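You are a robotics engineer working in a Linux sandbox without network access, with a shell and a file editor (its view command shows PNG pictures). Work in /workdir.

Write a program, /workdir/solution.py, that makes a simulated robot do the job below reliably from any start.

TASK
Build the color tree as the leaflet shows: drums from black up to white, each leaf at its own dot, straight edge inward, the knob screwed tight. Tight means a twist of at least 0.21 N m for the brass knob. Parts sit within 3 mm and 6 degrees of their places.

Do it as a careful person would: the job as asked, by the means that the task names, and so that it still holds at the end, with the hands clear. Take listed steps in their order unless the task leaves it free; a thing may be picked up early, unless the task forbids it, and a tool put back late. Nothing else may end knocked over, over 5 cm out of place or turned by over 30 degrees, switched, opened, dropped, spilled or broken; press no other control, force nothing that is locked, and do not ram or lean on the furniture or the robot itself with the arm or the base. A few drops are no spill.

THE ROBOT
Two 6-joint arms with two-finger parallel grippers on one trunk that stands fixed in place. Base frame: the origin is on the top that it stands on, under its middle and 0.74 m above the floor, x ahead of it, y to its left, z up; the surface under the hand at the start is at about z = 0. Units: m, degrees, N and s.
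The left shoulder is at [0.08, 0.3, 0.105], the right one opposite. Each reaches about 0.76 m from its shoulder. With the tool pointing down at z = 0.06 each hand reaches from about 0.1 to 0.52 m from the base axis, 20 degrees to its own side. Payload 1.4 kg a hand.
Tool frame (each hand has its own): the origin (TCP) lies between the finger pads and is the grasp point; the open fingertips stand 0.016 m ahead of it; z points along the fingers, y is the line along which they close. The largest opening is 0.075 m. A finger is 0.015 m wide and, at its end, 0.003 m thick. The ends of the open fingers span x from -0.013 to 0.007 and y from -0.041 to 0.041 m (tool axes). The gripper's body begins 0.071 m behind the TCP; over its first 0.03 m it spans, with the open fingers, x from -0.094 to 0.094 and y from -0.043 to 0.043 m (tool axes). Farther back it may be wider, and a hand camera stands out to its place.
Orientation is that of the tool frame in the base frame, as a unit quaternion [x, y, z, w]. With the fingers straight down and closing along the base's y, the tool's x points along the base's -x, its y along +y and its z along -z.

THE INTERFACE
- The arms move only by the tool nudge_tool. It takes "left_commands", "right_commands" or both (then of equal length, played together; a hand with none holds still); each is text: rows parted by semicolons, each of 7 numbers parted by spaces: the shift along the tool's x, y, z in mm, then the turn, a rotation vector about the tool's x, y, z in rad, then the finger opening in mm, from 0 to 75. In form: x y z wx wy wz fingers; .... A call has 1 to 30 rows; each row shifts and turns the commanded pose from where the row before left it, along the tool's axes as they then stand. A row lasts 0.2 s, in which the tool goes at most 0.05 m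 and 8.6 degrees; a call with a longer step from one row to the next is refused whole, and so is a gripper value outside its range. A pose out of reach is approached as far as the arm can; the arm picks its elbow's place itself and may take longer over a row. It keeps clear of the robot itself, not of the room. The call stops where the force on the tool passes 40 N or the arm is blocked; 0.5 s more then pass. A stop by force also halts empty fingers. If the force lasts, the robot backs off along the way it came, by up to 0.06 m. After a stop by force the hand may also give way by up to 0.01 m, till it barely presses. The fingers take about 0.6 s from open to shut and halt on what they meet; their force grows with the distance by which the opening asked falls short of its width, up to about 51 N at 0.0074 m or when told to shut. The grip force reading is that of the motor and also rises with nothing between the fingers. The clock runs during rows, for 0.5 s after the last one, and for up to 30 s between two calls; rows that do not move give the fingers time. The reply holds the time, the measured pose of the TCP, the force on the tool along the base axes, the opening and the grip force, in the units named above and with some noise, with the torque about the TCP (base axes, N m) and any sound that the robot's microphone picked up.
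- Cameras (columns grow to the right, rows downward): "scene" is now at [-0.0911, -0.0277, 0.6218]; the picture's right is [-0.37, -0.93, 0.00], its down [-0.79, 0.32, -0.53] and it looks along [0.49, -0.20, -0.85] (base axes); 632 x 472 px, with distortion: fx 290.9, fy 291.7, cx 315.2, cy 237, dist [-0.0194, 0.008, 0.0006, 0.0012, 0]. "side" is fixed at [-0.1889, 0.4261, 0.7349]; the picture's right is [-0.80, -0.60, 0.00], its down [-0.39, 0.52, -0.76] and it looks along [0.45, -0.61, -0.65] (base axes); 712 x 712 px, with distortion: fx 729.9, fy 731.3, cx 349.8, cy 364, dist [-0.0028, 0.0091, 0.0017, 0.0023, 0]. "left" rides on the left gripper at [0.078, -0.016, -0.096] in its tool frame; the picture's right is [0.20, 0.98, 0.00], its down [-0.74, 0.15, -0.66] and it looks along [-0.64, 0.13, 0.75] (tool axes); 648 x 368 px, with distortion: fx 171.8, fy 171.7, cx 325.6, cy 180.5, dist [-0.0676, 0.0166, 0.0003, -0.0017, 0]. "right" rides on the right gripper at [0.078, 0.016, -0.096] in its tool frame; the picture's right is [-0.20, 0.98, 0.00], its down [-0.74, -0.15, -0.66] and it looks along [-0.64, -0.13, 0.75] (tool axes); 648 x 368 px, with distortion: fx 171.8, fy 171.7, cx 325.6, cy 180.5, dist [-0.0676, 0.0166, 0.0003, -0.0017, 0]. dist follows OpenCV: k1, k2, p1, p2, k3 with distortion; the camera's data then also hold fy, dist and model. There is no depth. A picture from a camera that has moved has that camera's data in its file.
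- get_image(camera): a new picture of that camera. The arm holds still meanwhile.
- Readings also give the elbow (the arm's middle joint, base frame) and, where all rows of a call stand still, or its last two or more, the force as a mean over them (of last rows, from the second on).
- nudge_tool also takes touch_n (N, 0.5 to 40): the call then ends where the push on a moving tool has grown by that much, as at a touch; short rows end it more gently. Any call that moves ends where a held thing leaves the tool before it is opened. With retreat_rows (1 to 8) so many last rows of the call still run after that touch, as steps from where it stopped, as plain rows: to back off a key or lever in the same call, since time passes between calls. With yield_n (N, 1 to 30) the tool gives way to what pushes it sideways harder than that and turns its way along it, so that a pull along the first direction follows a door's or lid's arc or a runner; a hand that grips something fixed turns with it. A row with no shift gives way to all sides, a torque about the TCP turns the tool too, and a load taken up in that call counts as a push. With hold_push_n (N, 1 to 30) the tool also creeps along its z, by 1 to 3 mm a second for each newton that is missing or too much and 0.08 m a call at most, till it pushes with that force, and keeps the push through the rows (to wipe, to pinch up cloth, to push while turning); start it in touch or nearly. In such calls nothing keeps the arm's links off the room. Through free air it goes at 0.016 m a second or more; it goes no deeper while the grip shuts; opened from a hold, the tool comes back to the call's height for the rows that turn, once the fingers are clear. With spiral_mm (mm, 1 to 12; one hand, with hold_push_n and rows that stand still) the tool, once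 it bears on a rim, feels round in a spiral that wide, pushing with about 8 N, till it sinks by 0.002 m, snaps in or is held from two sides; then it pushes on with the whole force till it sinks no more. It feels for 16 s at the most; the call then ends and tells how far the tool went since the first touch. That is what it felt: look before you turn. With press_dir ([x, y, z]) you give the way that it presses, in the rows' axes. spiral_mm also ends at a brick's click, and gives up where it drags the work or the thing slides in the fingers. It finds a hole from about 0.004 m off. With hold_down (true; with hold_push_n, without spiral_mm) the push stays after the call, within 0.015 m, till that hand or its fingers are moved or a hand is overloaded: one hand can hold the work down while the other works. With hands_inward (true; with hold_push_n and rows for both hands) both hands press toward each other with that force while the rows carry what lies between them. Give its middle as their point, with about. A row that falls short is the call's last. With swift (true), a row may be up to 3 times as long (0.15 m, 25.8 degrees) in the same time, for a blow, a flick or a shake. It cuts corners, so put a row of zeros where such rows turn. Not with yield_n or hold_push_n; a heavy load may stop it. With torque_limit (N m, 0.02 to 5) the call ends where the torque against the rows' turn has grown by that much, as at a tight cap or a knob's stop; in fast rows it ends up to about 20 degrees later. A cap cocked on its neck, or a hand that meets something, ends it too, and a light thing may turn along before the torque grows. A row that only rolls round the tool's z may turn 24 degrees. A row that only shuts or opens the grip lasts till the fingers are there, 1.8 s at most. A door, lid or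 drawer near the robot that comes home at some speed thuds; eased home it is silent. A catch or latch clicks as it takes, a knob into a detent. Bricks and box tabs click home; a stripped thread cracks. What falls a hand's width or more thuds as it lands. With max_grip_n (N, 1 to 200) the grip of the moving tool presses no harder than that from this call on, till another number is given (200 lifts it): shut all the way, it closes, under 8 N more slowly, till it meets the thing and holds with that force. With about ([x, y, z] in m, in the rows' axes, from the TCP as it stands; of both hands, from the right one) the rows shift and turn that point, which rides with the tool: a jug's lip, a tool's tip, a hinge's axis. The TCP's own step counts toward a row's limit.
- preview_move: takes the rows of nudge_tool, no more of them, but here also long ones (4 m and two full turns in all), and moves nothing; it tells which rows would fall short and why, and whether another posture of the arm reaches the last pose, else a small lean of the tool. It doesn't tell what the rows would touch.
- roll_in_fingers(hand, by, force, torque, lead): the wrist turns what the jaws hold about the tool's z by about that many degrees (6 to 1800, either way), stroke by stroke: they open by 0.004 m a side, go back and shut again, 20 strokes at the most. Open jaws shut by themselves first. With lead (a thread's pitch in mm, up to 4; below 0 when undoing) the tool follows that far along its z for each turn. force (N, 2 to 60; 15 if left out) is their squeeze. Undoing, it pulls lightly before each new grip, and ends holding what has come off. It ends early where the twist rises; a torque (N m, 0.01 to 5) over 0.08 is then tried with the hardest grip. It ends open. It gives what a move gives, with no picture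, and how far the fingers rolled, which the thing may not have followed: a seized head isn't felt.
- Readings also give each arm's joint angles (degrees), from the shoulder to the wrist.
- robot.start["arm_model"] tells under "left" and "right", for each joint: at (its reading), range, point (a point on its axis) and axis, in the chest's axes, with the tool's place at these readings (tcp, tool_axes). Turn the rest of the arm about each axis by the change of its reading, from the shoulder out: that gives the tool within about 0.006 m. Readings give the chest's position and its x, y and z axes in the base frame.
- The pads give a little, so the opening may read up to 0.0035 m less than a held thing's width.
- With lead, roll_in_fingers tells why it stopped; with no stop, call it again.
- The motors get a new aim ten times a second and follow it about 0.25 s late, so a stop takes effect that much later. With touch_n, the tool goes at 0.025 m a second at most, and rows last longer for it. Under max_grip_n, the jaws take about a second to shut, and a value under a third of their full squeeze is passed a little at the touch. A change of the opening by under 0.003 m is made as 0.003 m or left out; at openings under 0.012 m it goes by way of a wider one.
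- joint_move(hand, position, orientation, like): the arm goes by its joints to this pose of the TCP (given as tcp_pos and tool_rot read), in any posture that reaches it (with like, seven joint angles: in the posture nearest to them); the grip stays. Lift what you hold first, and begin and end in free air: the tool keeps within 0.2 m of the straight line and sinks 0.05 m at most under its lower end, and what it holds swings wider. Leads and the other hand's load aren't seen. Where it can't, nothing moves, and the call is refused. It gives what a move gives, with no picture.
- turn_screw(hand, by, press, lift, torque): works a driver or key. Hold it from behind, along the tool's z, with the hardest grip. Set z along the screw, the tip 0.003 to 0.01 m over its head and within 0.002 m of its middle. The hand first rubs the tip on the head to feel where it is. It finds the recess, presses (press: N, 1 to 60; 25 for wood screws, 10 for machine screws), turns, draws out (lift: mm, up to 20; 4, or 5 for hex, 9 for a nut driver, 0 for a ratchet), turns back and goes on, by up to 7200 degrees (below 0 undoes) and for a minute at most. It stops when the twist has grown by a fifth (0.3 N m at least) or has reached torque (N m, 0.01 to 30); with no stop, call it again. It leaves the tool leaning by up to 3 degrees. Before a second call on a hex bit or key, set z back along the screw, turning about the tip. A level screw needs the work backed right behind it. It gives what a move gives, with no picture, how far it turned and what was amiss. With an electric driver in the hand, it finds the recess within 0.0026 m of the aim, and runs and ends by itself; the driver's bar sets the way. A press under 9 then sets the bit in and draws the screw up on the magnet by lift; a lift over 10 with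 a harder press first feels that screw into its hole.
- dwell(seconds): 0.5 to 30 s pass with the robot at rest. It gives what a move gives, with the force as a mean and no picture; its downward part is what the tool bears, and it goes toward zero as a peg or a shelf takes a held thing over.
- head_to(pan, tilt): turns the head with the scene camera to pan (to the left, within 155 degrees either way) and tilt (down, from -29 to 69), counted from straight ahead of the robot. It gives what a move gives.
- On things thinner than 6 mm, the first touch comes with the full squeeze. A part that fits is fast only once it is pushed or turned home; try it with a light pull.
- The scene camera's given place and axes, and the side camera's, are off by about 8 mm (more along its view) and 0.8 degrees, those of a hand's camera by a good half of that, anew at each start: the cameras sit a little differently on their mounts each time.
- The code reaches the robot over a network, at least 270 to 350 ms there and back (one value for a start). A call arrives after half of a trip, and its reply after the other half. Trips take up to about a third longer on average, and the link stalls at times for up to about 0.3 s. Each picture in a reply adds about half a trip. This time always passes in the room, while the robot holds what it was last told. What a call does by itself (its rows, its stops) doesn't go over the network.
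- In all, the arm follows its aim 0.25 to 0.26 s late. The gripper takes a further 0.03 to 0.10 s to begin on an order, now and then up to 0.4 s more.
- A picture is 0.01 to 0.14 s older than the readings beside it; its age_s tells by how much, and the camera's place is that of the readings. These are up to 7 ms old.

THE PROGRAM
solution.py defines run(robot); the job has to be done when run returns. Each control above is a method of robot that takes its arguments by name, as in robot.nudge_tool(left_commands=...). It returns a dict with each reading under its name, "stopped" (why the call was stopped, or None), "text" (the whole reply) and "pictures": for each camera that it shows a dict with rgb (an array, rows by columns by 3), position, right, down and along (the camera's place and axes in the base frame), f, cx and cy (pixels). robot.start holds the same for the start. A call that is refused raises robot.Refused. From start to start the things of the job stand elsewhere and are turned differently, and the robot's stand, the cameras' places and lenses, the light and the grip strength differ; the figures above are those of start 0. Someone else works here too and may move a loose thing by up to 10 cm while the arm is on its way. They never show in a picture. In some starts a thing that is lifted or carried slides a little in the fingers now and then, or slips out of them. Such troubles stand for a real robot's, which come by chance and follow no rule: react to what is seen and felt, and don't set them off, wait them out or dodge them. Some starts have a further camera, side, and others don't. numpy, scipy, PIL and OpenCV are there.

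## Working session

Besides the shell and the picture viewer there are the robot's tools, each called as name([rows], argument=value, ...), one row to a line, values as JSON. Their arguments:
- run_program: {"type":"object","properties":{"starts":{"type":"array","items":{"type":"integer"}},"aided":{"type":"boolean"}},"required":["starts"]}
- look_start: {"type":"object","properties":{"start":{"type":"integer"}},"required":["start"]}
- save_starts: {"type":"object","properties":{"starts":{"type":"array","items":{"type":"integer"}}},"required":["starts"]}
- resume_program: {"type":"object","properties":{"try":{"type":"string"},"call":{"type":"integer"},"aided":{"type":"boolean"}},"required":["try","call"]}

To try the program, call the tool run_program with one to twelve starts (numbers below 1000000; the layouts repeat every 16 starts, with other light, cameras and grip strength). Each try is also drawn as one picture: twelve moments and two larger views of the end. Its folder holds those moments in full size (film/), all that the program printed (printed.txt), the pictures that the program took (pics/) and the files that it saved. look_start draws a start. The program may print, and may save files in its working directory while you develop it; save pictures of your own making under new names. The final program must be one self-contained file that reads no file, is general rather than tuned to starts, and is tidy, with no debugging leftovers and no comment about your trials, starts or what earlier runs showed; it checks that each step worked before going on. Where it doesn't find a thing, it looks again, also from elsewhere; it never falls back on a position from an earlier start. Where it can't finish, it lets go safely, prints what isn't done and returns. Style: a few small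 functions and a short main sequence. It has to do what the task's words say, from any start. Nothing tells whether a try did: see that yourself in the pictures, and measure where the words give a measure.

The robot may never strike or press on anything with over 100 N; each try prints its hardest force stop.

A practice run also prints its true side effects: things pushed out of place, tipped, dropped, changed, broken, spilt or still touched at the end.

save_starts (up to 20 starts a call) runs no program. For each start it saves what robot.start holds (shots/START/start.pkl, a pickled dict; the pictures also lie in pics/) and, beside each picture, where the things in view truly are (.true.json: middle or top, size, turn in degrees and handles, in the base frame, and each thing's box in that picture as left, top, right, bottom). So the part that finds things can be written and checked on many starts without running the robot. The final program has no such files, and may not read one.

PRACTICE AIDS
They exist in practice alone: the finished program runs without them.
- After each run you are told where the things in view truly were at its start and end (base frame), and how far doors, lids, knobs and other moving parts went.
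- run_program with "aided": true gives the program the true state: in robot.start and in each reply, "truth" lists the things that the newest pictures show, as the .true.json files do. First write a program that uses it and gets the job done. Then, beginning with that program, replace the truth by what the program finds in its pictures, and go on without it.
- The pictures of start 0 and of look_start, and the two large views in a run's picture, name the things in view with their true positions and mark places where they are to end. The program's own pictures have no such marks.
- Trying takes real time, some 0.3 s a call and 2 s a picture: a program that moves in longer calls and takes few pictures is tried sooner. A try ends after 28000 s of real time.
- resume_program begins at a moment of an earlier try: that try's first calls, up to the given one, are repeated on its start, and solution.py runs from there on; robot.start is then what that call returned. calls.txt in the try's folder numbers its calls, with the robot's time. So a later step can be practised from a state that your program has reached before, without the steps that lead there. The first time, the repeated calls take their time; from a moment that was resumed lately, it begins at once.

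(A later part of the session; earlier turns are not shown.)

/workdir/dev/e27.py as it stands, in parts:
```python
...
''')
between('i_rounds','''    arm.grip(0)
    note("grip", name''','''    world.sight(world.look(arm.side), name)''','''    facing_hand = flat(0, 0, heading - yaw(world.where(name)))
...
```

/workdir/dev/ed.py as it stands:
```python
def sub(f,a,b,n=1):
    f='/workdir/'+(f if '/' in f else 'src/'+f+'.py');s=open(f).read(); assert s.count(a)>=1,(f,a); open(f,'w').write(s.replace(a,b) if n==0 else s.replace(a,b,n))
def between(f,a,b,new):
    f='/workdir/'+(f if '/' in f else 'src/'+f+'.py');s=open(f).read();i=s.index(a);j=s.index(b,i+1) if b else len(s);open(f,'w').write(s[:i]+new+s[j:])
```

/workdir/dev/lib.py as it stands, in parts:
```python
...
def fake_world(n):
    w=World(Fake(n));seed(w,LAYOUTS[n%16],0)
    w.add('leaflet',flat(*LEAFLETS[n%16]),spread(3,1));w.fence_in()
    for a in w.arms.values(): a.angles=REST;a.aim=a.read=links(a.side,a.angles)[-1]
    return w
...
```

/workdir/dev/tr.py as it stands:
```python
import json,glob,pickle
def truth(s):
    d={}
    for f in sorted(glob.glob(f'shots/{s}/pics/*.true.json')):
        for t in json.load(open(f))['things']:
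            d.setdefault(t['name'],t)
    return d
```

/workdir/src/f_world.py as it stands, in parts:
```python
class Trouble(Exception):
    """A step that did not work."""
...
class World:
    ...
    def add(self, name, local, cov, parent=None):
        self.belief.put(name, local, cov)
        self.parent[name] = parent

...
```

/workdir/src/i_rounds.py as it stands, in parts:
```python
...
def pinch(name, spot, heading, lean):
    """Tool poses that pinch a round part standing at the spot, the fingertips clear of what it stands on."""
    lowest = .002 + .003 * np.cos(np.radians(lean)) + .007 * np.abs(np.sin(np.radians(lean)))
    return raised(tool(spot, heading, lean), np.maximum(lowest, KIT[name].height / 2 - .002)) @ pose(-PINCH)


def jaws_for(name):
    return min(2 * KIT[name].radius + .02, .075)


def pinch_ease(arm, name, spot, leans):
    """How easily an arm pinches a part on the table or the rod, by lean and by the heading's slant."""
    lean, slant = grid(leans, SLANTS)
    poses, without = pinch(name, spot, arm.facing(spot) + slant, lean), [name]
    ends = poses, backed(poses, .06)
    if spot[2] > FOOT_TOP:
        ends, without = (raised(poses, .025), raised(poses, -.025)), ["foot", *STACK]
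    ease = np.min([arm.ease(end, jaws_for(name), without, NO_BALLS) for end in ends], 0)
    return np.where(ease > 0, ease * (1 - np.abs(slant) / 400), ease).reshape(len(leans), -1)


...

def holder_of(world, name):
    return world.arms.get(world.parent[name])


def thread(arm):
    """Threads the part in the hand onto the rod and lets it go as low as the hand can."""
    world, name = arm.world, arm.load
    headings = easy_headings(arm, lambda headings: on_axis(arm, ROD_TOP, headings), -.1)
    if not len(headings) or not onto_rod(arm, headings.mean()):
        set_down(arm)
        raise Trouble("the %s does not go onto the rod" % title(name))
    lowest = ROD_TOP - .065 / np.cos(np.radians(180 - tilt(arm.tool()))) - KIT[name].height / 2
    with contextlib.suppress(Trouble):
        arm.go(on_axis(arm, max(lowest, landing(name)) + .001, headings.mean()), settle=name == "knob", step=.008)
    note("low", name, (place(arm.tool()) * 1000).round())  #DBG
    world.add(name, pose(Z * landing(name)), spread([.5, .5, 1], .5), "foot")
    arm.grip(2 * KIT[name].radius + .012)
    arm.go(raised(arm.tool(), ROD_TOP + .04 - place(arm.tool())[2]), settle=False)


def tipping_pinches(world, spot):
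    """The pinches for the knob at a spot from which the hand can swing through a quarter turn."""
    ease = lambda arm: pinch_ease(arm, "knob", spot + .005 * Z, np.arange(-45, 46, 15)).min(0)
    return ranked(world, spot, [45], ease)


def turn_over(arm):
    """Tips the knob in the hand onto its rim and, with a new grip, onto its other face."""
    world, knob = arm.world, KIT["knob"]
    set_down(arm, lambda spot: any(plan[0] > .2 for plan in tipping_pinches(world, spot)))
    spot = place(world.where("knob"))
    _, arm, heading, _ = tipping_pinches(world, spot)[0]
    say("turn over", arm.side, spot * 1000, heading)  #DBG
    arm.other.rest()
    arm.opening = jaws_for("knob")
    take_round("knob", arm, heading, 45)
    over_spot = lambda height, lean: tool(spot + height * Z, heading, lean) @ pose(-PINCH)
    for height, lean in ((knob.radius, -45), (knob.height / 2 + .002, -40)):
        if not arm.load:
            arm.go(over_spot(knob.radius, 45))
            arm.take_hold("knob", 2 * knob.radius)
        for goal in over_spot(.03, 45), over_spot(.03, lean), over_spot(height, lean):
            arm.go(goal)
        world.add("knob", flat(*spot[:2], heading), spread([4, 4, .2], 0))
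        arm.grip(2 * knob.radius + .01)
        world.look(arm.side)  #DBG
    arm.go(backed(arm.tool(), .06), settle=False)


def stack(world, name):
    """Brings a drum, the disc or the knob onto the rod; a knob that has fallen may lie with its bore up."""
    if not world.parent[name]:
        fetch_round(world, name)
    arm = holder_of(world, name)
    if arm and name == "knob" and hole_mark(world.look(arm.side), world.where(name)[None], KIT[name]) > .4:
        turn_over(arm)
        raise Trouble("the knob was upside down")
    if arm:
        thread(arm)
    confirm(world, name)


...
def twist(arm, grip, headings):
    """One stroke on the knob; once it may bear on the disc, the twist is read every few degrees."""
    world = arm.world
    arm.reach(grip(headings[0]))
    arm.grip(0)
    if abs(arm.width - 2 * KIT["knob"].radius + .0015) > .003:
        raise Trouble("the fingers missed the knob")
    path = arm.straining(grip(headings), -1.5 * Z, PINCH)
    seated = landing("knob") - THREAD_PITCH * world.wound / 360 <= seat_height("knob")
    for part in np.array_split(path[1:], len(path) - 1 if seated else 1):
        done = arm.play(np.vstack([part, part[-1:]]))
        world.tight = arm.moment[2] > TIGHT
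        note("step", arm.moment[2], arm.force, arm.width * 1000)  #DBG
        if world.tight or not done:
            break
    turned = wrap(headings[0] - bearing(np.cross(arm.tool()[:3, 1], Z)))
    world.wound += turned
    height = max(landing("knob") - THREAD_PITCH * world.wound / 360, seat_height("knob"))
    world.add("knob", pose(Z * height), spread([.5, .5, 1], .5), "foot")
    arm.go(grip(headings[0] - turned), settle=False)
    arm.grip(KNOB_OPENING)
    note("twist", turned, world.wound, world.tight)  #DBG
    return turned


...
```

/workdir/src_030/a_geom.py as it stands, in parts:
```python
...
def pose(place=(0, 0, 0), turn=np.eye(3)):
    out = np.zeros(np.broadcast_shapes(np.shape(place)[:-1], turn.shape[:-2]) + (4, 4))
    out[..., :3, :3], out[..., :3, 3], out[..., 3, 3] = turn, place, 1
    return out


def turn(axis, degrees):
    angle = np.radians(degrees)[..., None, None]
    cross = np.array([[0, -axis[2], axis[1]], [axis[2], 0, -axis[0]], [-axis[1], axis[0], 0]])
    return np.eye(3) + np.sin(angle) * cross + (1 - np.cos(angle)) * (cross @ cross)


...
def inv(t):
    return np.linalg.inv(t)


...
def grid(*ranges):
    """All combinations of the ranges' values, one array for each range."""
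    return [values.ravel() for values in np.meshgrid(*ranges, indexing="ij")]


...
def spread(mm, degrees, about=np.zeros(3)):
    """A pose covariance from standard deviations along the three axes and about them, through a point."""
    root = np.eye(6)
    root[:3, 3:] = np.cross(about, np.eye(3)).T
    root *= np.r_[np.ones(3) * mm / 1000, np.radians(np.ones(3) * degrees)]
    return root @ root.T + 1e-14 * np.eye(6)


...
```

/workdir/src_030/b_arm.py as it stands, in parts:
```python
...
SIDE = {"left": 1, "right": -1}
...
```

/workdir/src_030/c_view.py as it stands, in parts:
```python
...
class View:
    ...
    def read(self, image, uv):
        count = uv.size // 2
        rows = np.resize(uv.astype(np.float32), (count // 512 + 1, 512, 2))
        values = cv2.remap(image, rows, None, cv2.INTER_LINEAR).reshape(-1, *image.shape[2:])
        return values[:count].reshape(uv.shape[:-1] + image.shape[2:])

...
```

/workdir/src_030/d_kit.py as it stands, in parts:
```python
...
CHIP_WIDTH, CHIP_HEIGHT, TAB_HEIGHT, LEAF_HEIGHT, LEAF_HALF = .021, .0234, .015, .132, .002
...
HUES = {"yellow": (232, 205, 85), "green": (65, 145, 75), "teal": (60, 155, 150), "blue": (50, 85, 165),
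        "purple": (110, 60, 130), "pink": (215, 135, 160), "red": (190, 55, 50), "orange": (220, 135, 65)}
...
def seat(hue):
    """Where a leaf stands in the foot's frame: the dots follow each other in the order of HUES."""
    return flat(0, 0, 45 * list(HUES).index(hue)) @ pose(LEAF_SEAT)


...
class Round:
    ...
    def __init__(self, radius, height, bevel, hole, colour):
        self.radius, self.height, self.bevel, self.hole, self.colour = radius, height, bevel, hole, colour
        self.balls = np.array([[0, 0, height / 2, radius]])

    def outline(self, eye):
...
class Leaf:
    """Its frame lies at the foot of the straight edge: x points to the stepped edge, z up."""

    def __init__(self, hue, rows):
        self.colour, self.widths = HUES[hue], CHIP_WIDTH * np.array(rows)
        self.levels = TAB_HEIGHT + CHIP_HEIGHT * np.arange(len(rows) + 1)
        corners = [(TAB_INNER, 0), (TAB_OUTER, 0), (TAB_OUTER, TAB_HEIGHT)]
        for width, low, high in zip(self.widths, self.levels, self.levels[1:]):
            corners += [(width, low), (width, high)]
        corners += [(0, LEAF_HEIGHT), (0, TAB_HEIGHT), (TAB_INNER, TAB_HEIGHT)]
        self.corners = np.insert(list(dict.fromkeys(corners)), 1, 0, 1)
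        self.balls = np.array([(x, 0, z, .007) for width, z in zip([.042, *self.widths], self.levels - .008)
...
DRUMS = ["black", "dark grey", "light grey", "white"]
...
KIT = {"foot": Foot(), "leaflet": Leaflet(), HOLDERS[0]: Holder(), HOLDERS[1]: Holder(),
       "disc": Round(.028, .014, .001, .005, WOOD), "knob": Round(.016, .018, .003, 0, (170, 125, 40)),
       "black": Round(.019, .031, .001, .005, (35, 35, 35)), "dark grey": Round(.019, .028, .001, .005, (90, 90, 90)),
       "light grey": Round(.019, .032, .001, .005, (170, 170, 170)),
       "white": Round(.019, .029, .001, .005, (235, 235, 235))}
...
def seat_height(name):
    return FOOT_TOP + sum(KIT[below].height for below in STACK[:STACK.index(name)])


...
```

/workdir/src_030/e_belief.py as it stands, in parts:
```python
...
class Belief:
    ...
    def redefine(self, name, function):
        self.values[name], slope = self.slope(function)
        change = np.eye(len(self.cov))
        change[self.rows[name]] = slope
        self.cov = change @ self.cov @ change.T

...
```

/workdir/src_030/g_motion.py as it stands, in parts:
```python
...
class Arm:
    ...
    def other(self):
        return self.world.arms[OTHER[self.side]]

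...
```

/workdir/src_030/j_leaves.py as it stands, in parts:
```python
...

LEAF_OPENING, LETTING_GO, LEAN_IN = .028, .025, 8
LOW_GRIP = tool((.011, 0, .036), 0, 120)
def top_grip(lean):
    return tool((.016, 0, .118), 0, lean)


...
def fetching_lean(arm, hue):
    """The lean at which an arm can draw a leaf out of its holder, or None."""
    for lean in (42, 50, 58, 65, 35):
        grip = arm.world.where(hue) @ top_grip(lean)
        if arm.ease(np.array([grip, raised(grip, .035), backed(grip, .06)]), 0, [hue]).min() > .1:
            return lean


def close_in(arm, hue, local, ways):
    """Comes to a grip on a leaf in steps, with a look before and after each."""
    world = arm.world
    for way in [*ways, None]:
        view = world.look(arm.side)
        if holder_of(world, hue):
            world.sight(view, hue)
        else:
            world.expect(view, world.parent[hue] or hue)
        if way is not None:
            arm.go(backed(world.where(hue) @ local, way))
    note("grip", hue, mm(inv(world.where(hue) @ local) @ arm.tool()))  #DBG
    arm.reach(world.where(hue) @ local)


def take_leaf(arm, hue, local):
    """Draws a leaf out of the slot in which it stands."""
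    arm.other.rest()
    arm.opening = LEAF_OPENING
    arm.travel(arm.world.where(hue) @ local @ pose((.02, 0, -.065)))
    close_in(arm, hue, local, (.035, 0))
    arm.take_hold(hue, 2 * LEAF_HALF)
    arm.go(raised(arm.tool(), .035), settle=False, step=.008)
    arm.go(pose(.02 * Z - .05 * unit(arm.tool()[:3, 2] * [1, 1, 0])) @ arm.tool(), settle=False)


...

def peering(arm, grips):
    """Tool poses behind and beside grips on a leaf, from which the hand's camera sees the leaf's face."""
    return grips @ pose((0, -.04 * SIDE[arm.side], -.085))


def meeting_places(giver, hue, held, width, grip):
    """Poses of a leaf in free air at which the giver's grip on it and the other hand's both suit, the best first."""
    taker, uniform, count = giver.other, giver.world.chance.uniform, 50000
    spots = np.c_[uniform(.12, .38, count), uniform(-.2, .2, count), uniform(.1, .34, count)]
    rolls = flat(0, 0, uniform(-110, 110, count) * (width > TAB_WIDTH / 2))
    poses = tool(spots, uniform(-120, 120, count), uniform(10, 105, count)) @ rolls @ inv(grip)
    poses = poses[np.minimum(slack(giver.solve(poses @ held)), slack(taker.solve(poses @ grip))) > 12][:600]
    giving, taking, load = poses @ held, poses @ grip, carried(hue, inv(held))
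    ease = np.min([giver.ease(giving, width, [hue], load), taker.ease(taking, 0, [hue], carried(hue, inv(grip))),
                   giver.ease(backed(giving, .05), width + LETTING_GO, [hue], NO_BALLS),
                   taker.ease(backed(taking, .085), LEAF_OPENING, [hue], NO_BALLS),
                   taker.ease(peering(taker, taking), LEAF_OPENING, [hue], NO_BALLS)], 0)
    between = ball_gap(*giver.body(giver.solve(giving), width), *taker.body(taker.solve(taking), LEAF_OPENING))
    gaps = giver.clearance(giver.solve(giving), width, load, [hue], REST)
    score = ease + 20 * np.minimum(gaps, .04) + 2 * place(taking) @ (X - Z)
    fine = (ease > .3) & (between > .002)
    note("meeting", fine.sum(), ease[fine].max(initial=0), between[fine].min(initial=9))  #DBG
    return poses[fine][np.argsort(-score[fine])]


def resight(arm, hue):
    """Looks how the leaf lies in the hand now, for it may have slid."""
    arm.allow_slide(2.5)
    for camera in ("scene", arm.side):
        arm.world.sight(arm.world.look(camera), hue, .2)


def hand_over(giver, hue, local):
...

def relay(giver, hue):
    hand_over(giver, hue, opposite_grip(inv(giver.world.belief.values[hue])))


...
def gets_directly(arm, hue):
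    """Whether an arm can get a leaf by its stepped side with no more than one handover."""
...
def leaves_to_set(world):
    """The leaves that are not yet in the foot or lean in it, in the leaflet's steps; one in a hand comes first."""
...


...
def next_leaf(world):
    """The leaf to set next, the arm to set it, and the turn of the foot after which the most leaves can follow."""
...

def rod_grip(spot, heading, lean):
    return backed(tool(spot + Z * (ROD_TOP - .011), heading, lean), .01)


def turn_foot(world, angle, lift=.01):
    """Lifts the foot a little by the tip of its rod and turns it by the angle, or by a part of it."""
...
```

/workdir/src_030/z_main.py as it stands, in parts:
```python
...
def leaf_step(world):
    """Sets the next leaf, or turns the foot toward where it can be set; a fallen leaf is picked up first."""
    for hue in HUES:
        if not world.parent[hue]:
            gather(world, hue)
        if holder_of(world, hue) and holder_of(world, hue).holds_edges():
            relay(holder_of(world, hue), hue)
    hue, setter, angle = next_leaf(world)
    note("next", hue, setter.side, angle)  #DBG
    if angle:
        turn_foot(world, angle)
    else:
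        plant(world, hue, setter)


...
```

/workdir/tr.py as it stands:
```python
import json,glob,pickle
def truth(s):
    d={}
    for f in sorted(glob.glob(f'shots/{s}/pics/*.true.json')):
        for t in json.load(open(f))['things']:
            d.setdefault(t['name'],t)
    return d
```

```bash
cd /workdir && cat > dev/t73.py <<'E'
from lib import *
import time
w=fake_world(4)
for n in DRUMS+['disc']: w.add(n,pose(Z*seat_height(n)),spread(1,1),'foot')
for h in HUES: w.add(h,seat(h),spread(1,1),'foot')
flip=pose(Z*.018,turn(X,180))
LEAF_OPENING=.052
for side in SIDE:
  for l1 in (5,20,40):
    held=inv(flip)@pinch('knob',np.zeros(3),0,l1)
    out=[]
    for h in (90,-90):
      for l2 in (10,20,30,40):
        t=time.time();p=meeting_places(w.arms[side],'knob',held,.032,pinch('knob',np.zeros(3),h,l2));out.append(len(p))
    print(side,l1,out,round(time.time()-t,1))
E
python3 dev/t73.py | head -70; grep -n "def note" -A8 dev/dbg.py | head -30
```

```text
left 5 [8, 0, 0, 0, 26, 35, 51, 103] 0.6
left 20 [27, 7, 0, 0, 5, 8, 15, 25] 0.5
left 40 [92, 35, 10, 6, 0, 0, 0, 0] 0.4
right 5 [24, 44, 65, 75, 6, 5, 0, 0] 0.4
right 20 [3, 11, 18, 24, 27, 6, 1, 0] 0.4
right 40 [0, 0, 0, 0, 71, 33, 12, 6] 0.5
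23:def note(*a):
24-    s=' '.join(f'{x:.3f}' if isinstance(x,float) else str(x) for x in a)
25-    DBG['log'].append(f"[{DBG['t']:.0f}s c{DBG['calls']}] "+s)
26-def say(*a):
27-    note(*a);print(DBG['log'][-1])
28-def debug_look(world,view,reply):
29-    DBG['calls']+=1;DBG['n']+=1;view.n=DBG['n']
30-    view.truth={t['name']:[*t['centre'],t['yaw'],t['tilt']] for t in reply.get('truth') or []}
31-    DBG['truth'].update(view.truth)
```

```bash
cd /workdir && cat dev/ed.py && cat dev/drop.py && cat dev/full.py && sed -n 1,200p dev/smoke.py && cat /tmp/sm.sh
```

```text
def sub(f,a,b,n=1):
    f='/workdir/'+(f if '/' in f else 'src/'+f+'.py');s=open(f).read(); assert s.count(a)>=1,(f,a); open(f,'w').write(s.replace(a,b) if n==0 else s.replace(a,b,n))
def between(f,a,b,new):
    f='/workdir/'+(f if '/' in f else 'src/'+f+'.py');s=open(f).read();i=s.index(a);j=s.index(b,i+1) if b else len(s);open(f,'w').write(s[:i]+new+s[j:])
def drop(world,arm):
    hue=arm.load;u=world.chance.uniform;arm.other.rest()
    for _ in range(600):
        spot=np.array([u(.15,.33),u(min(world.across),max(world.across)),u(.03,.07)])
        if distance(spot*[1,1,0],world.solids([hue]))<.07-_/1e4: continue
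        T=pose(spot,turn(Z,u(-180,180))@turn(X,u(-25,25))@turn(Y,u(-30,30)))@pose((-.03,0,0))@inv(world.belief.values[hue])
        if arm.ease(T[None],0)[0]>.3 and arm.route(arm.solve(T)) is not None: break
    with contextlib.suppress(Trouble,world.robot.Refused): arm.travel(T,settle=False)
    world.forget(hue);arm.grip(.05)
    with contextlib.suppress(Trouble,world.robot.Refused): arm.go(backed(arm.tool(),.05),settle=False)
WANT=[]
_edge_grips=edge_grips
def edge_grips(hue,where):
    for liking,grip,width,middle in _edge_grips(hue,where):
        yield liking+.5*((middle[2]>.05)==len(WANT)%2),grip,width,middle
def cycle(world,hue):
    if not world.parent[hue]: gather(world,hue)
    if holder_of(world,hue).holds_edges(): relay(holder_of(world,hue),hue)
    say('relayed',hue)
def run(robot):
    world=World(robot);world.chance=np.random.default_rng(int(abs(robot.start['left_tcp_pos'][0])*1e4))
    survey(world)
    for hue in world.chance.permutation(list(HUES))[:2]:
        hue=str(hue);arm=next(a for a in world.arms.values() if fetching_lean(a,hue))
        persist(world,lambda w:take_leaf(arm,hue,top_grip(fetching_lean(arm,hue))))
        for k in range(3):
            WANT.append(0)
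            drop(world,holder_of(world,hue))
            persist(world,cycle,hue)
        persist(world,lambda w:hand_over(holder_of(w,hue),hue,outer_grip(hue)));say('outer')
        drop(world,holder_of(world,hue));search(world,KIT,views_nearest_first(world))
run=guarded(run)
run=guarded(run)
"""kinematic fake robot: runs the whole program with perfect perception, to catch plain bugs.  smoke.py LAYOUT..."""
from lib import *
class Rob:
    class Refused(Exception): pass
    def __init__(s,n):
        s.start=pickle.load(open(f'/workdir/shots/{n}/start.pkl','rb'));s.t=0;s.strokes=0
        s.pose={h:read_pose(s.start,h) for h in SIDE};s.w={h:.075 for h in SIDE}
        s.mount={h:inv(s.pose[h])@View(s.start['pictures'][h]).given for h in SIDE}
    def reply(s,stopped=None):
        r=dict(stopped=stopped,text='',time_s=s.t)
        for h in SIDE:
            r|={h+'_tcp_pos':place(s.pose[h]),h+'_tool_rot':Rotation.from_matrix(s.pose[h][:3,:3]).as_quat(),h+'_gripper_width':s.w[h],h+'_contact_force':[0,0,0],h+'_moment':[0,0,.5*(W[0].wound>2100 and 0<s.w[h]<.04)],h+'_grip_force':0}
        return r
    def nudge_tool(s,left_commands=None,right_commands=None,torque_limit=None,**k):
        h='left' if left_commands else 'right';rows=np.array([[float(x) for x in r.split()] for r in (left_commands or right_commands).split(';')])
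        assert len(rows)<=30 and length(rows[:,:3]).max()<=50 and length(rows[:,3:6]).max()<=np.radians(8.6) and rows[:,6].min()>=0 and rows[:,6].max()<=75,(length(rows[:,:3]).max(),length(rows[:,3:6]).max())
        stopped=None
        if torque_limit:
            s.strokes+=1
            if s.strokes>5: rows=rows[:2];stopped='torque grew'
        for r in rows: s.pose[h]=s.pose[h]@motion(np.r_[r[:3]/1000,r[3:6]]);s.t+=.2
        s.t+=1
        if rows[-1,6]>0: s.w[h]=rows[-1,6]/1000;s.shut=getattr(s,'shut',{})|{h:False}
        elif not s.shut.get(h):
            s.shut[h]=True;w=W[0];tip=place(w.arms[h].tool())
            c={n:length(apply(w.where(n),Z*KIT[n].height/2)-tip) for n in STACK if w.known(n)}|{'rod':length(apply(w.where('foot'),Z*(ROD_TOP-.005))-tip)-(.0 if s.w[h]<.031 and s.w[h]>.029 else -1)}
            n=min(c,key=c.get);s.w[h]=.003 if min(abs(s.w[h]-LEAF_OPENING),abs(s.w[h]-.02))<1e-4 else .008 if n=='rod' else 2*KIT[n].radius-.0015
        return s.reply(stopped)
    def preview_move(s,**k): return dict(text='every row is in reach')
    def head_to(s,**k): return s.reply()
    def get_image(s,camera):
        p=dict(s.start['pictures'][camera])
        if camera in SIDE:
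            T=s.pose[camera]@s.mount[camera];p|=dict(position=T[:3,3],right=T[:3,0],down=T[:3,1],along=T[:3,2])
        s.t+=.5
        return dict(pictures={camera:p})
W=[None];_init=World.__init__
def init(self,robot): W[0]=self;_init(self,robot)
World.__init__=init
def fit(view,outline,where,doubt,keep=4): return Fit(inv(view.pose)@where,inv(spread(.5,.3)),np.zeros(6),.6,50,30)
View.fit=fit
def debug_fit(*a): pass
def debug_end(*a): pass
def debug_look(world,view,reply): view.truth={};DBG['calls']+=1
for n in map(int,sys.argv[1:]):
    ref=Rob(n%16);w0=World(ref);seed(w0,LAYOUTS[n%16],0);w0.add('leaflet',flat(*LEAFLETS[n%16]),spread(3,1))
    if n>=16:
        rng=np.random.default_rng(n)
        for name in ['foot']*(n%3>0)+list(rng.choice(STACK,2,replace=False)):
            for _ in range(200):
                T=pose(turn(Z,rng.uniform(0,360))@X*rng.uniform(.05,.1))@w0.where(name)
                if distance(place(T)+.01*Z,w0.solids([name])+STANDS)>(FOOT_RADIUS if name=='foot' else KIT[name].radius)+.015: print('moved',name,place(w0.where(name))[:2].round(2),place(T)[:2].round(2));w0.belief.values[name]=T;break
    def chances(world,view,name):
        if name in DRUMS: world.shade[name]=DRUMS.index(name)
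        return w0.where(name)[None],np.ones(1)
    def hue_votes(world,view): return np.array([[h==k for k in HUES] for h in ['green','red','purple','yellow','blue','pink','orange','teal']],float)
    import lib;lib.__dict__.update(chances=chances,hue_votes=hue_votes,debug_fit=debug_fit,debug_end=debug_end,debug_look=debug_look)
    t=time.process_time();rob=Rob(n%16);DBG['calls']=0
    run(rob);open('/tmp/smoke_log.txt','w').write('\n'.join(DBG['log']));print('layout',n,'robot time',round(rob.t),'cpu',round(time.process_time()-t))
for n in "$@"; do timeout 500 python3 dev/smoke.py $n 2>&1 | grep -v "tight\|aside" | tail -4 | cut -c1-200; done
```

```bash
cd /workdir && cat src/c_view.py src/e_belief.py; cat dev/dbg.py
```

```text
# ---------------------------------------------------------------- fitting outlines to pictures

def tone(rgb):
    """Brightness and two colour axes on a log scale, so that steps hardly depend on the light."""
    return np.log(np.asarray(rgb, np.float32) + 20) @ np.float32([[.33, 1, .5], [.33, -1, .5], [.33, 0, -1]])


def chroma(rgb):
    return (tone(rgb) * [0, 1, 1]).round(2)


def edge(points, along, outward, step=(0, 0, 0), weight=1.0):
    """Outline samples: place, tangent, outward direction, expected step in tone inward, weight."""
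    out = np.zeros((len(points), 13))
    out[:, :3], out[:, 3:6], out[:, 6:9] = points, unit(np.array(along, float)), unit(np.array(outward, float))
    out[:, 9:12], out[:, 12] = unit(np.array(step, float)), weight
    return out


def line(a, b, outward, count, **more):
    share = (np.arange(count)[:, None] + .5) / count
    return edge(a + share * np.subtract(b, a), np.subtract(b, a), outward, **more)


def ring(centre, radius, count, **more):
    angle = (np.arange(count) + .5) * 2 * np.pi / count
    outward = np.stack([np.cos(angle), np.sin(angle), 0 * angle], 1)
    return edge(centre + radius * outward, np.cross(Z, outward), outward, **more)


class Fit:
    """A thing's pose in the camera frame, what the picture alone tells of it, and how well it matched."""

    def __init__(self, seen, information=None, pull=None, match=0, count=0, score=0):
        self.seen, self.information, self.pull = seen, information, pull
        self.match, self.count, self.score = match, count, score


class View:
    def __init__(self, picture):
        self.rgb = cv2.GaussianBlur(picture["rgb"].astype(np.float32), (0, 0), .6)
        self.tone = tone(self.rgb)
        self.focal = np.array([picture["f"], picture.get("fy", picture["f"])])
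        self.centre = np.array([picture["cx"], picture["cy"]])
        self.dist = np.array(picture.get("dist", np.zeros(5)), float)
        axes = np.array([picture["right"], picture["down"], picture["along"]], float).T
        self.given = pose(picture["position"], Rotation.from_matrix(axes).as_matrix())
        self.pose = self.given
        self.free = np.zeros(self.rgb.shape[:2], np.float32)
        self.free[2:-2, 2:-2] = 1

    def pixels(self, points):
        """Where points of the camera frame show; those far outside the view land off the picture."""
        xy = points[..., :2] / np.maximum(points[..., 2:], 1e-3)
        x, y = np.moveaxis(np.clip(xy, -4, 4), -1, 0)
        k1, k2, p1, p2, k3 = self.dist
        r = x * x + y * y
        gain = 1 + r * (k1 + r * (k2 + r * k3))
        u = x * gain + 2 * p1 * x * y + p2 * (r + 2 * x * x)
        v = y * gain + p1 * (r + 2 * y * y) + 2 * p2 * x * y
        return np.stack([u, v], -1) * self.focal + self.centre

    def read(self, image, uv):
        count = uv.size // 2
        rows = np.resize(uv.astype(np.float32), (count // 512 + 1, 512, 2))
        values = cv2.remap(image, rows, None, cv2.INTER_LINEAR).reshape(-1, *image.shape[2:])
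        return values[:count].reshape(uv.shape[:-1] + image.shape[2:])

    def colours(self, points):
        """The colours at points of the base frame, and whether each is in sight."""
        uv = self.pixels(apply(inv(self.pose), points))
        return self.read(self.rgb, uv), self.read(self.free, uv) > .99

    def cover(self, points, margin):
        """Leaves out the part of the picture that a convex body covers (points in the camera frame)."""
        hull = cv2.convexHull(self.pixels(points).round().astype(np.int32))
        cv2.fillConvexPoly(self.free, hull, 0)
        cv2.polylines(self.free, [hull], True, 0, 2 * margin + 1)

    def tones(self, poses, points):
        """The tones at a thing's points, for each of many poses of the thing."""
        parts = np.array_split(inv(self.pose) @ poses, len(poses) // 4000 + 1)
        return np.concatenate([self.read(self.tone, self.pixels(apply(seen, points))) for seen in parts])

    def scan(self, outline, poses, gap):
        """How well an outline shows at each of many poses, by the steps in tone across it."""
        inner, outer = (self.tones(poses, outline[:, :3] + way * outline[:, 6:9]) for way in (-gap, gap))
        size, signed = length(inner - outer), ((inner - outer) * outline[:, 9:12]).sum(-1)
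        score = np.where(outline[:, 9:12].any(1), signed, size) / (size + .15)
        return (score * inner.any(-1) * outer.any(-1)).mean(1)

    def lay(self, outline, seen):
        """An outline's pixels, outward normals, and the pixels' change with a small motion of the thing."""
        points = outline[:, :3]
        uv = self.pixels(apply(seen, points))
        slope = np.stack([self.pixels(apply(seen, points + 1e-5 * a)) - uv for a in (X, Y, Z)], 2) / 1e-5
        along = unit(np.einsum("nij,nj->ni", slope, outline[:, 3:6]))
        normal = along[:, ::-1] * [1, -1]
        normal *= np.sign(np.einsum("ni,nij,nj->n", normal, slope, outline[:, 6:9]) + 1e-9)[:, None]
        return uv, normal, np.concatenate([slope, np.cross(points[:, None], slope)], 2)

    def edge_maps(self, outline, uv, normal, reach, blur):
        """For each sample, how much the places around it look like its edge."""
        smooth = cv2.GaussianBlur(self.tone, (0, 0), blur)
        grid = np.stack(np.meshgrid(*[np.arange(-reach, reach + 1)] * 2), -1).reshape(-1, 2)
        at = uv[:, None] + grid
        gx, gy = (self.read(cv2.Sobel(smooth, -1, *d) * (blur + .6) / 3.2, at) for d in ((1, 0), (0, 1)))
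        nx, ny = normal.astype(np.float32).T[:, :, None, None]
        across, along = -(gx * nx + gy * ny), np.linalg.norm(gx * ny - gy * nx, axis=2)
        size = np.linalg.norm(across, axis=2)
        signed = np.einsum("npc,nc->np", across, outline[:, 9:12].astype(np.float32))
        score = np.where(outline[:, 9:12].any(1)[:, None], signed, size) - along
        return np.maximum(score / (size + along + .1), -.2) * (self.read(self.free, at) > .5)

    def search(self, outline, seen, doubt, keep):
        """The likeliest few poses within the doubt, by a random search that narrows."""
        uv, normal, slope = self.lay(outline, seen)
        root = np.linalg.cholesky(doubt)
        moves = (slope @ root).astype(np.float32)
        wide = np.percentile(np.linalg.norm(moves, axis=2), 90)
        reach = int(np.clip(3 * wide, 3, 45))
        maps = self.edge_maps(outline, uv, normal, reach, np.clip(wide / 8, .6, 1.3))
        rows = np.arange(len(outline))[:, None]
        chance = np.random.default_rng(0)
        tries = chance.normal(size=(int(np.clip(150 * wide ** 2, 1000, 12000)), 6)) * 1.2
        for narrow in (2.5, 1.5, 1, .6, 0):
            shift = np.clip(np.rint(moves @ tries.T.astype(np.float32)), -reach, reach).astype(int) + reach
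            score = maps[rows, shift[:, 1] * (2 * reach + 1) + shift[:, 0]].sum(0) - .5 * (tries ** 2).sum(1)
            order = np.argsort(-score)[:400]
            best = []
            while len(order) and len(best) < keep + 8 * narrow:
                best.append(tries[order[0]])
                apart = np.abs(shift[:, :, order] - shift[:, :, order[:1]]).sum(1).mean(0)
                order = order[apart > 1.5]
            jitter = chance.normal(size=(80, len(best), 6)) * chance.uniform(.3, 2, (80, len(best), 1))
            tries = np.vstack([best, (best + jitter * min(narrow / wide, .5)).reshape(-1, 6)])
        return [seen @ motion(root @ b) for b in best]

    def nearest_edges(self, outline, uv, normal, reach):
        """How far along its normal each sample's edge lies, and how clear that edge is."""
        offsets = np.arange(-reach - 1.5, reach + 1.51, .5)
        at = uv[:, None] + normal[:, None] * offsets[:, None]
        profile = self.read(self.rgb, at)
        size = np.linalg.norm(profile[:, :-2] - profile[:, 2:], axis=2)
        tones = tone(profile)
        step = tones[:, :-4] - tones[:, 4:]
        signed = np.einsum("npc,nc->np", step, outline[:, 9:12])
        clear = np.where(outline[:, 9:12].any(1)[:, None], signed, np.linalg.norm(step, axis=2))
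        before, here, after = size[:, :-2], size[:, 1:-1], size[:, 2:]
        clear = np.maximum(clear, 0) * (here > before) * (here >= after) * (self.read(self.free, at)[:, 2:-2] > .5)
        clear = clear ** 2 / (clear ** 2 + .05 ** 2) * (1 + .3 * np.minimum(clear, 1)) / 1.3
        pick = np.arange(len(uv)), (clear * np.exp(-.5 * (offsets[2:-2] / reach) ** 2)).argmax(1)
        finer = .25 * (before - after)[pick] / np.minimum((before - 2 * here + after)[pick], -1e-6)
        return offsets[2:-2][pick[1]] + np.clip(finer, -.3, .3), clear[pick]

    def refine(self, outline, seen, expected, doubt):
        firm = np.linalg.inv(doubt)
        for reach in (3, 2.5, 2, 1.5, 1.5, 1.5):
            uv, normal, slope = self.lay(outline, seen)
            gap, clear = self.nearest_edges(outline, uv, normal, reach)
            rows = np.einsum("ni,nij->nj", normal, slope)
            off, change = vector(inv(expected) @ seen), np.zeros(6)
            for _ in range(3):
                agree = clear / (1 + ((gap - rows @ change) / (.35 * reach)) ** 2) ** 2
                weight = agree * outline[:, 12] / .5 ** 2
                information = rows.T @ (rows * weight[:, None])
                change = np.linalg.solve(information + firm, rows.T @ (weight * gap) - firm @ off)
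            seen = seen @ motion(change)
        count = (self.read(self.free, uv) > .5).sum()
        pull = firm @ (off + change)
        fit = Fit(seen, information, pull, agree.sum() / max(count, 1), count, agree.sum() - .5 * (off + change) @ pull)
        fit.uv, fit.agree = uv, agree  #DBG
        return fit

    def fit(self, outline, where, doubt, keep=4):
        """Fits the outline of a thing that should be near a pose of the base frame."""
        expected = inv(self.pose) @ where
        if len(outline) < 8 or self.colours(apply(where, outline[:, :3]))[1].sum() < 8:
            return Fit(expected)
        fits = [self.refine(outline, seen, expected, doubt) for seen in self.search(outline, expected, doubt, keep)]
        return max(fits, key=lambda fit: fit.score)


# ---------------------------------------------------------------- what is known, and how well

def shifted(value, change):
    return value @ motion(change) if value.ndim == 2 else value + change


class Belief:
    """Named poses and offsets with one joint covariance: an extended Kalman filter."""

    def __init__(self):
        self.values, self.rows, self.cov = {}, {}, np.zeros((0, 0))

    def put(self, name, value, cov):
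        if name not in self.rows:
            self.rows[name] = len(self.cov) + np.arange(len(cov))
            self.cov = np.pad(self.cov, (0, len(cov)))
        self.values[name] = value
        self.loosen(name, cov, keep=0)

    def loosen(self, name, cov, keep=1.0):
        rows = self.rows[name]
        self.cov[rows] *= np.reshape(keep, (-1, 1))
        self.cov[:, rows] *= keep
        self.cov[np.ix_(rows, rows)] += cov

    def slope(self, function):
        """The pose that a function makes of the values, and its change with each of them."""
        used = set()
        base = function(lambda name: used.add(name) or self.values[name])
        slope = np.zeros((6, len(self.cov)))
        for name in used:
            varied = self.values | {name: shifted(self.values[name], 1e-6 * np.eye(len(self.rows[name])))}
            slope[:, self.rows[name]] = vector(inv(base) @ function(varied.get)).T / 1e-6
        return base, slope

    def doubt(self, function):
        slope = self.slope(function)[1]
        return slope @ self.cov @ slope.T

    def redefine(self, name, function):
        self.values[name], slope = self.slope(function)
        change = np.eye(len(self.cov))
        change[self.rows[name]] = slope
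        self.cov = change @ self.cov @ change.T

    def observe(self, function, fit, noise):
        """Takes in a measurement of the function's pose."""
        before, change = self.values, np.zeros(len(self.cov))
        for _ in range(2):
            expected, slope = self.slope(function)
            share = self.cov @ slope.T @ inv(np.eye(6) + fit.information @ (slope @ self.cov @ slope.T + noise))
            change = share @ (fit.information @ (vector(inv(expected) @ fit.seen) + slope @ change) + fit.pull)
            self.values = {name: shifted(value, change[self.rows[name]]) for name, value in before.items()}
        self.cov -= share @ fit.information @ slope @ self.cov
        self.cov = (self.cov + self.cov.T) / 2



import pickle, time, traceback, os
np.set_printoptions(precision=1,suppress=True,linewidth=200)
DBG={'ims':[],'log':[],'truth':{},'n':0,'t':0,'calls':0,'views':[]}
NAMES={'foot':'color tree foot','disc':'top disc','knob':'brass knob'}|{d:d+' drum' for d in DRUMS}|{h:h+' hue leaf' for h in HUES}
def true_pose(name,t):
    k=KIT[name]
    if name in HUES: return flat(t[0],t[1],t[3],t[2])@pose((-k.widths.max()/2,0,-LEAF_HEIGHT/2))
    return flat(t[0],t[1],t[3],t[2]-(ROD_TOP/2 if name=='foot' else k.height/2))
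def layout_of(start):
    f=[t for t in start['truth'] if t['name']=='color tree foot'][0]
    return min(LAYOUTS,key=lambda l:length(np.array(l['color tree foot'][:2])-f['centre'][:2]))
def seed(world,lay,noise=.006):
    rng=np.random.default_rng(1)
    for n in NAMES:
        if n in HUES: continue
        T=true_pose(n,lay[NAMES[n]]);T[2,3]=0;T[:2,3]+=rng.normal(size=2)*noise
        world.add(n,T,spread([9,9,.2],[.1,.1,2 if n=='foot' else 0]))
    for side,hs in ((0,['green','red','purple','yellow']),(1,['blue','pink','orange','teal'])):
        T=true_pose(hs[1],lay[NAMES[hs[1]]])@inv(Holder.seats[1]);T[2,3]=0;T[:2,3]+=rng.normal(size=2)*noise
        world.add(HOLDERS[side],T,spread([9,9,.2],[.1,.1,2]))
        for h,s in zip(hs,Holder.seats): world.add(h,s,spread([1,.4,.5],[3,1,.5]),HOLDERS[side])
def note(*a):
    s=' '.join(f'{x:.3f}' if isinstance(x,float) else str(x) for x in a)
    DBG['log'].append(f"[{DBG['t']:.0f}s c{DBG['calls']}] "+s)
def say(*a):
    note(*a);print(DBG['log'][-1])
def debug_look(world,view,reply):
    DBG['calls']+=1;DBG['n']+=1;view.n=DBG['n']
    view.truth={t['name']:[*t['centre'],t['yaw'],t['tilt']] for t in reply.get('truth') or []}
    DBG['truth'].update(view.truth)
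    pic=dict(reply['pictures'][view.camera]);pic['rgb']=None
    DBG['views'].append(dict(n=view.n,camera=view.camera,picture=pic,truth=view.truth,values=dict(world.belief.values),parent=dict(world.parent),
        where={k:world.where(k) for k in [*world.parent,*SIDE] if world.known(k)},angles={s:a.angles for s,a in world.arms.items()},width={s:a.width for s,a in world.arms.items()},cov=world.belief.cov.astype(np.float32),rows=dict(world.belief.rows)))
def mm(T): v=vector(T);return np.r_[v[:3]*1000,np.degrees(v[3:])]
def debug_fit(world,view,name,fit,expected):
    n=getattr(view,'n',0);txt=f'{n} {view.camera[0]} {name} {fit.match:.2f}/{fit.count}'
    if not fit.count: return note('  fit',txt)
    t=getattr(view,'truth',{}).get(NAMES.get(name));extra=''
    if t and fit.count:
        T=true_pose(name,t);e=mm(inv(T)@view.pose@fit.seen);extra=f' vs truth {(place(view.pose@fit.seen)-place(T))*1000} {e[3:] if name in HUES or name=="foot" else ""} tilt {t[4]}'
    note('  fit',f'#{len(DBG["ims"])}',txt,'' if fit.good else 'BAD','inn',mm(inv(expected)@fit.seen),extra)
    uv=getattr(fit,'uv',view.pixels(place(expected)[None]));ag=getattr(fit,'agree',[0])
    ins=uv[(uv>0).all(1)&(uv<view.rgb.shape[1::-1]).all(1)]
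    if not len(ins): ins=np.array([view.centre])
    lo,hi=ins.min(0),ins.max(0);half=max(((hi-lo)/2).max()+10,30);sc=150/half;c=(lo+hi)/2
    M=np.array([[sc,0,150-sc*c[0]],[0,sc,150-sc*c[1]]])
    v=cv2.warpAffine(view.rgb[...,::-1].clip(0,255).astype(np.uint8),M,(300,300),flags=cv2.INTER_CUBIC)
    m=cv2.warpAffine(view.free,M,(300,300))<.5;v[m]=v[m]*.8+[40,0,0]
    for u,w in zip(uv,ag): cv2.circle(v,tuple((M@[*u,1]).round().astype(int).clip(-9999,9999)),1,(0,255,0) if w>.35 else (0,0,255),-1)
    cv2.putText(v,txt,(3,13),0,.45,(0,255,255) if fit.good else (0,0,255),1)
    DBG['ims'].append(cv2.imencode('.jpg',v,[1,92])[1])
def debug_reply(arm,reply):
    DBG['t']=reply['time_s'];DBG['calls']+=1
    heard=[l for l in reply['text'].split('\n') if 'heard' in l]
    s=arm.side
    note('    ',s,'at',(place(arm.read)*1000).round(),'err',(place(arm.read)-place(arm.aim))*1000,f'{np.degrees(length(vector(inv(arm.aim)@arm.read)[3:])):.1f}','F',np.array(reply[s+'_contact_force']),'M',reply[s+'_moment'],'w',reply[s+'_gripper_width'],reply[s+'_grip_force'])
    DBG.setdefault('replies',[]).append(dict(n=DBG['calls'],side=s,aim=arm.aim,read=arm.read,F=reply[s+'_contact_force'],M=reply[s+'_moment'],text=reply['text'][:1500]))
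    odd=[l for l in reply['text'].split('\n') if l and not l.startswith(('left','right','time_s','chest','head pan','stopped','heard','stops so'))]
    if odd: say('  ?',str(odd)[60:160],(place(arm.read)*1000).round())
    if reply['stopped'] and 'torque grew' in reply['stopped'] and not heard: return note('  !',reply['stopped'][:30])
    if heard or reply['stopped']: say('  !',s,heard,str(reply['stopped'])[:70])
def debug_dump():
    open('log.txt','w').write('\n'.join(DBG['log'])+'\n')
    ims=DBG['ims']
    for k in range(0,len(ims),20):
        p=[cv2.imdecode(i,1) for i in ims[k:k+20]];p=p+[p[0]*0]*(-len(p)%5)
        cv2.imwrite(f'fits{k//20:02d}.jpg',np.vstack([np.hstack(p[i:i+5]) for i in range(0,len(p),5)]),[1,90])
    pickle.dump(DBG.get('replies'),open('replies.pkl','wb'))
    pickle.dump(DBG['views'],open('views.pkl','wb'))
def guarded(f):
    def run(robot):
        try: f(robot)
        except Exception: say(traceback.format_exc()[-450:])
        note('cpu',time.process_time());debug_dump()
    return run
def debug_chances(world,view,name,poses,scores):
    if not len(scores): DBG['chance']=(-9,-9,np.zeros(3));return note('  find',name,'nothing')
    poses=np.array(poses);b=scores.argmax();far=length(place(poses)-place(poses[b]))>(.035 if isinstance(KIT[name],Round) else .1)
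    DBG['chance']=(scores[b],scores[far].max(initial=-9),place(poses[b]));DBG.setdefault('chances',[]).append((name,*DBG['chance']))
    note('  find',name,f'{scores[b]:.2f} next {scores[far].max(initial=-9):.2f}',place(poses[b])*1000,yaw(poses[b]).round())
def debug_leaf(view,hue):
    t,f=view.truth.get(NAMES[hue]),view.truth.get(NAMES['foot'])
    if not t or not f: return ''
    F=true_pose('foot',f);F[2,3]=0
    return f"true {mm(inv(F@seat(hue))@true_pose(hue,t))[[0,1,2,5]]} tilt {t[4]}"
def debug_survey(world):
    lay=min(LAYOUTS,key=lambda l:length(np.array(l['color tree foot'][:2])-place(world.where('foot'))[:2]))
    return np.array([length(place(world.where(n))[:2]-place(true_pose(n,lay[NAMES[n]]))[:2])*1000 for n in NAMES]).round()
def debug_end(world):
    view=world.look('scene')
    say('believed',*[f'{h[:2]}{misfit(world,h)*1000:.1f}' for h in HUES if world.parent.get(h)=='foot'],'retakes',sum(world.retakes.values()))
    T=DBG['truth']
    if T:
        F=true_pose('foot',T[NAMES['foot']]);F[2,3]=0
        say('true',*[f'{h[:2]}{1000*length(apply(inv(F@seat(h)),np.array(T[NAMES[h]][:3]))-KIT[h].corners.max(0)/2):.1f}' for h in HUES],[T[NAMES[n]][2] for n in STACK])
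PROBE=False
def debug_probe(arm,grip,heading):
    if not PROBE: return
    w=arm.world
    def tr():
        t=w.look('scene').truth;return t.get('brass knob'),t.get('color tree foot')
    note('probe',*tr())
    for k in range(3):
        arm.grip(0);ms=[]
        for a in range(3,25,3):
            arm.play(arm.straining(grip(np.array([heading-a]*2)),-1.5*Z,PINCH));ms.append(float(arm.moment[2]))
            if ms[-1]>.45+.1*k: break
        arm.go(grip(heading-a+2),settle=False);arm.grip(KNOB_OPENING);arm.go(grip(heading))
        say('probe',ms,*tr())
```

```bash
cd /workdir/dev && python3 - <<'E'
from ed import *
import re
# widths and openings as attributes of the kit
sub('d_kit','''        self.balls = np.array([[0, 0, height / 2, radius]])
''','''        self.span, self.opening = 2 * radius, min(2 * radius + .02, .075)
        self.balls = np.array([[0, 0, height / 2, radius]])
''')
sub('d_kit','''x points to the stepped edge, z up."""
''','''x points to the stepped edge, z up."""
    span, opening = 2 * LEAF_HALF, .028
''')
between('i_rounds','def jaws_for','def pinch_ease','')
sub('i_rounds','jaws_for(name)','KIT[name].opening',0)
sub('i_rounds','2 * KIT[name].radius','KIT[name].span',0)
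sub('i_rounds','2 * KIT["knob"].radius','KIT["knob"].span',0)
between('i_rounds','def holder_of','def thread','')
between('i_rounds','def tipping_pinches','def stack','''def turn_over(giver):
    """Hands the knob to the other hand, which takes it from the opposite side."""
    belief, flip = giver.world.belief, pose(KIT["knob"].height * Z, turn(X, 180))
    room = lambda grip: len(meeting_places(giver, "knob", inv(belief.values["knob"]), giver.width, grip))
    try:
        hand_over(giver, "knob", max(flip @ pinch("knob", np.zeros(3), *grid([90, -90], [15, 30])), key=room))
    finally:
        if giver.other.load:
            belief.redefine("knob", lambda get: get("knob") @ flip)


''')
sub('i_rounds','''        turn_over(arm)
        raise Trouble("the knob was upside down")
    if arm:
        thread(arm)
''','''        turn_over(arm)
    if arm:
        thread(holder_of(world, name))
''')
s=open('/workdir/src/j_leaves.py').read()
def cut(a,b):
    global s
    i=s.index(a);j=s.index(b,i);t=s[i:j];s=s[:i]+s[j:];return t
t=cut('def close_in','def take_leaf')+cut('def peering','def relay')
t=t.replace('hue','name').replace('LEAF_OPENING','KIT[name].opening').replace('2 * LEAF_HALF','KIT[name].span')
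t=t.replace('grip on a leaf in steps','grip on a thing in steps').replace("grips on a leaf, from which the hand's camera sees the leaf's face","grips on a thing, from which the hand's camera sees its face").replace('Poses of a leaf in free air','Poses of a thing in free air').replace('how the leaf lies','how the thing lies')
open('/workdir/src/h3_hand.py','w').write('''# ---------------------------------------------------------------- handing things over

LETTING_GO = .025


def holder_of(world, name):
    return world.arms.get(world.parent[name])


'''+t)
s=s.replace('LEAF_OPENING, LETTING_GO, LEAN_IN = .028, .025, 8','LEAN_IN = 8').replace('LEAF_OPENING','Leaf.opening').replace('2 * LEAF_HALF','Leaf.span')
s=s.replace('''def rod_grip(''','''def free_leaf(world, hue):
    """Turns the foot, whose leaves are in the way of the hands, and takes a leaf out of its holder."""
    turn_foot(world, 60)
    for arm in world.arms.values():
        if fetching_lean(arm, hue):
            return take_leaf(arm, hue, top_grip(fetching_lean(arm, hue)))
    raise Trouble("no arm reaches the %s leaf" % hue)


def rod_grip(''')
open('/workdir/src/j_leaves.py','w').write(s)
sub('z_main','''    hue, setter, angle = next_leaf(world)
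''','''    due = leaves_to_set(world)[0]
    if not any(gets_directly(arm, hue) for arm in world.arms.values() for hue in due):
        return free_leaf(world, due[0])
    hue, setter, angle = next_leaf(world)
''')
sub('dev/smoke.py','LEAF_OPENING','Leaf.opening',0)
sub('dev/smoke.py','import lib;lib.__dict__.update(','import lib;lib.__dict__.update(hole_mark=lambda *a:float(n%2 and next(ONCE,0)),')
sub('dev/smoke.py','    t=time.process_time();rob','    ONCE=iter([1]);t=time.process_time();rob')
E
cd /workdir; cat src/h3_hand.py; for n in 1 16 55 61; do timeout 500 python3 dev/smoke.py $n 2>&1 | tail -8 | cut -c1-200; done
```

```text
# ---------------------------------------------------------------- handing things over

LETTING_GO = .025


def holder_of(world, name):
    return world.arms.get(world.parent[name])


def close_in(arm, name, local, ways):
    """Comes to a grip on a thing in steps, with a look before and after each."""
    world = arm.world
    for way in [*ways, None]:
        view = world.look(arm.side)
        if holder_of(world, name):
            world.sight(view, name)
        else:
            world.expect(view, world.parent[name] or name)
        if way is not None:
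            arm.go(backed(world.where(name) @ local, way))
    note("grip", name, mm(inv(world.where(name) @ local) @ arm.tool()))  #DBG
    arm.reach(world.where(name) @ local)


def peering(arm, grips):
    """Tool poses behind and beside grips on a thing, from which the hand's camera sees its face."""
    return grips @ pose((0, -.04 * SIDE[arm.side], -.085))


def meeting_places(giver, name, held, width, grip):
    """Poses of a thing in free air at which the giver's grip on it and the other hand's both suit, the best first."""
    taker, uniform, count = giver.other, giver.world.chance.uniform, 50000
    spots = np.c_[uniform(.12, .38, count), uniform(-.2, .2, count), uniform(.1, .34, count)]
    rolls = flat(0, 0, uniform(-110, 110, count) * (width > TAB_WIDTH / 2))
    poses = tool(spots, uniform(-120, 120, count), uniform(10, 105, count)) @ rolls @ inv(grip)
    poses = poses[np.minimum(slack(giver.solve(poses @ held)), slack(taker.solve(poses @ grip))) > 12][:600]
    giving, taking, load = poses @ held, poses @ grip, carried(name, inv(held))
    ease = np.min([giver.ease(giving, width, [name], load), taker.ease(taking, 0, [name], carried(name, inv(grip))),
                   giver.ease(backed(giving, .05), width + LETTING_GO, [name], NO_BALLS),
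                   taker.ease(backed(taking, .085), KIT[name].opening, [name], NO_BALLS),
                   taker.ease(peering(taker, taking), KIT[name].opening, [name], NO_BALLS)], 0)
    between = ball_gap(*giver.body(giver.solve(giving), width), *taker.body(taker.solve(taking), KIT[name].opening))
    gaps = giver.clearance(giver.solve(giving), width, load, [name], REST)
    score = ease + 20 * np.minimum(gaps, .04) + 2 * place(taking) @ (X - Z)
    fine = (ease > .3) & (between > .002)
    note("meeting", fine.sum(), ease[fine].max(initial=0), between[fine].min(initial=9))  #DBG
    return poses[fine][np.argsort(-score[fine])]


def resight(arm, name):
    """Looks how the thing lies in the hand now, for it may have slid."""
    arm.allow_slide(2.5)
    for camera in ("scene", arm.side):
        arm.world.sight(arm.world.look(camera), name, .2)


def hand_over(giver, name, local):
    world, taker, held = giver.world, giver.other, inv(giver.world.belief.values[name])
    taker.rest()
    places = meeting_places(giver, name, held, giver.width, local)
    if not len(places):
        raise Trouble("no place for the hands to meet")
    giver.travel(places[0] @ held)
    resight(giver, name)
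    taker.opening = KIT[name].opening
    taker.travel(peering(taker, world.where(name) @ local))
    world.belief.loosen(taker.side, spread(2, .3))
    giver.allow_slide(1)
    close_in(taker, name, local, (.085, .03, 0))
    taker.take_hold(name, KIT[name].span)
    giver.grip(giver.width + LETTING_GO)
    giver.go(backed(giver.tool(), .05), settle=False)
    world.sight(world.look(giver.side), name)
    giver.rest()


[201s c77] aside light grey ('right', 4, np.int64(-10))
[1376s c573] TROUBLE the knob does not go onto the rod
[1432s c597] tighten left 30 2.172 -90.000
[1846s c744] tight 2162.308 0.000
The colour tree is built.
layout 1 robot time 1852 cpu 61
moved foot [ 0.28 -0.17] [ 0.34 -0.13]
moved light grey [ 0.25 -0.42] [ 0.21 -0.46]
moved white [ 0.23 -0.03] [0.26 0.05]
[1420s c577] tighten right 20 75.750 -90.000
[1834s c724] tight 2164.198 0.000
The colour tree is built.
layout 16 robot time 1840 cpu 58
moved foot [ 0.29 -0.16] [ 0.31 -0.1 ]
moved disc [0.22 0.2 ] [0.2  0.11]
moved knob [ 0.14 -0.48] [ 0.21 -0.45]
[1445s c589] tighten right 25 84.136 -90.000
[1866s c737] tight 2163.402 0.000
The colour tree is built.
layout 55 robot time 1872 cpu 60
moved foot [ 0.18 -0.05] [ 0.28 -0.06]
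moved light grey [ 0.31 -0.32] [ 0.34 -0.24]
moved knob [ 0.18 -0.43] [ 0.14 -0.5 ]
[106s c35] aside black ('right', 11, np.int64(0))
[1429s c593] tighten right 20 93.138 -90.000
[1850s c741] tight 2164.195 0.000
The colour tree is built.
layout 61 robot time 1856 cpu 68
```

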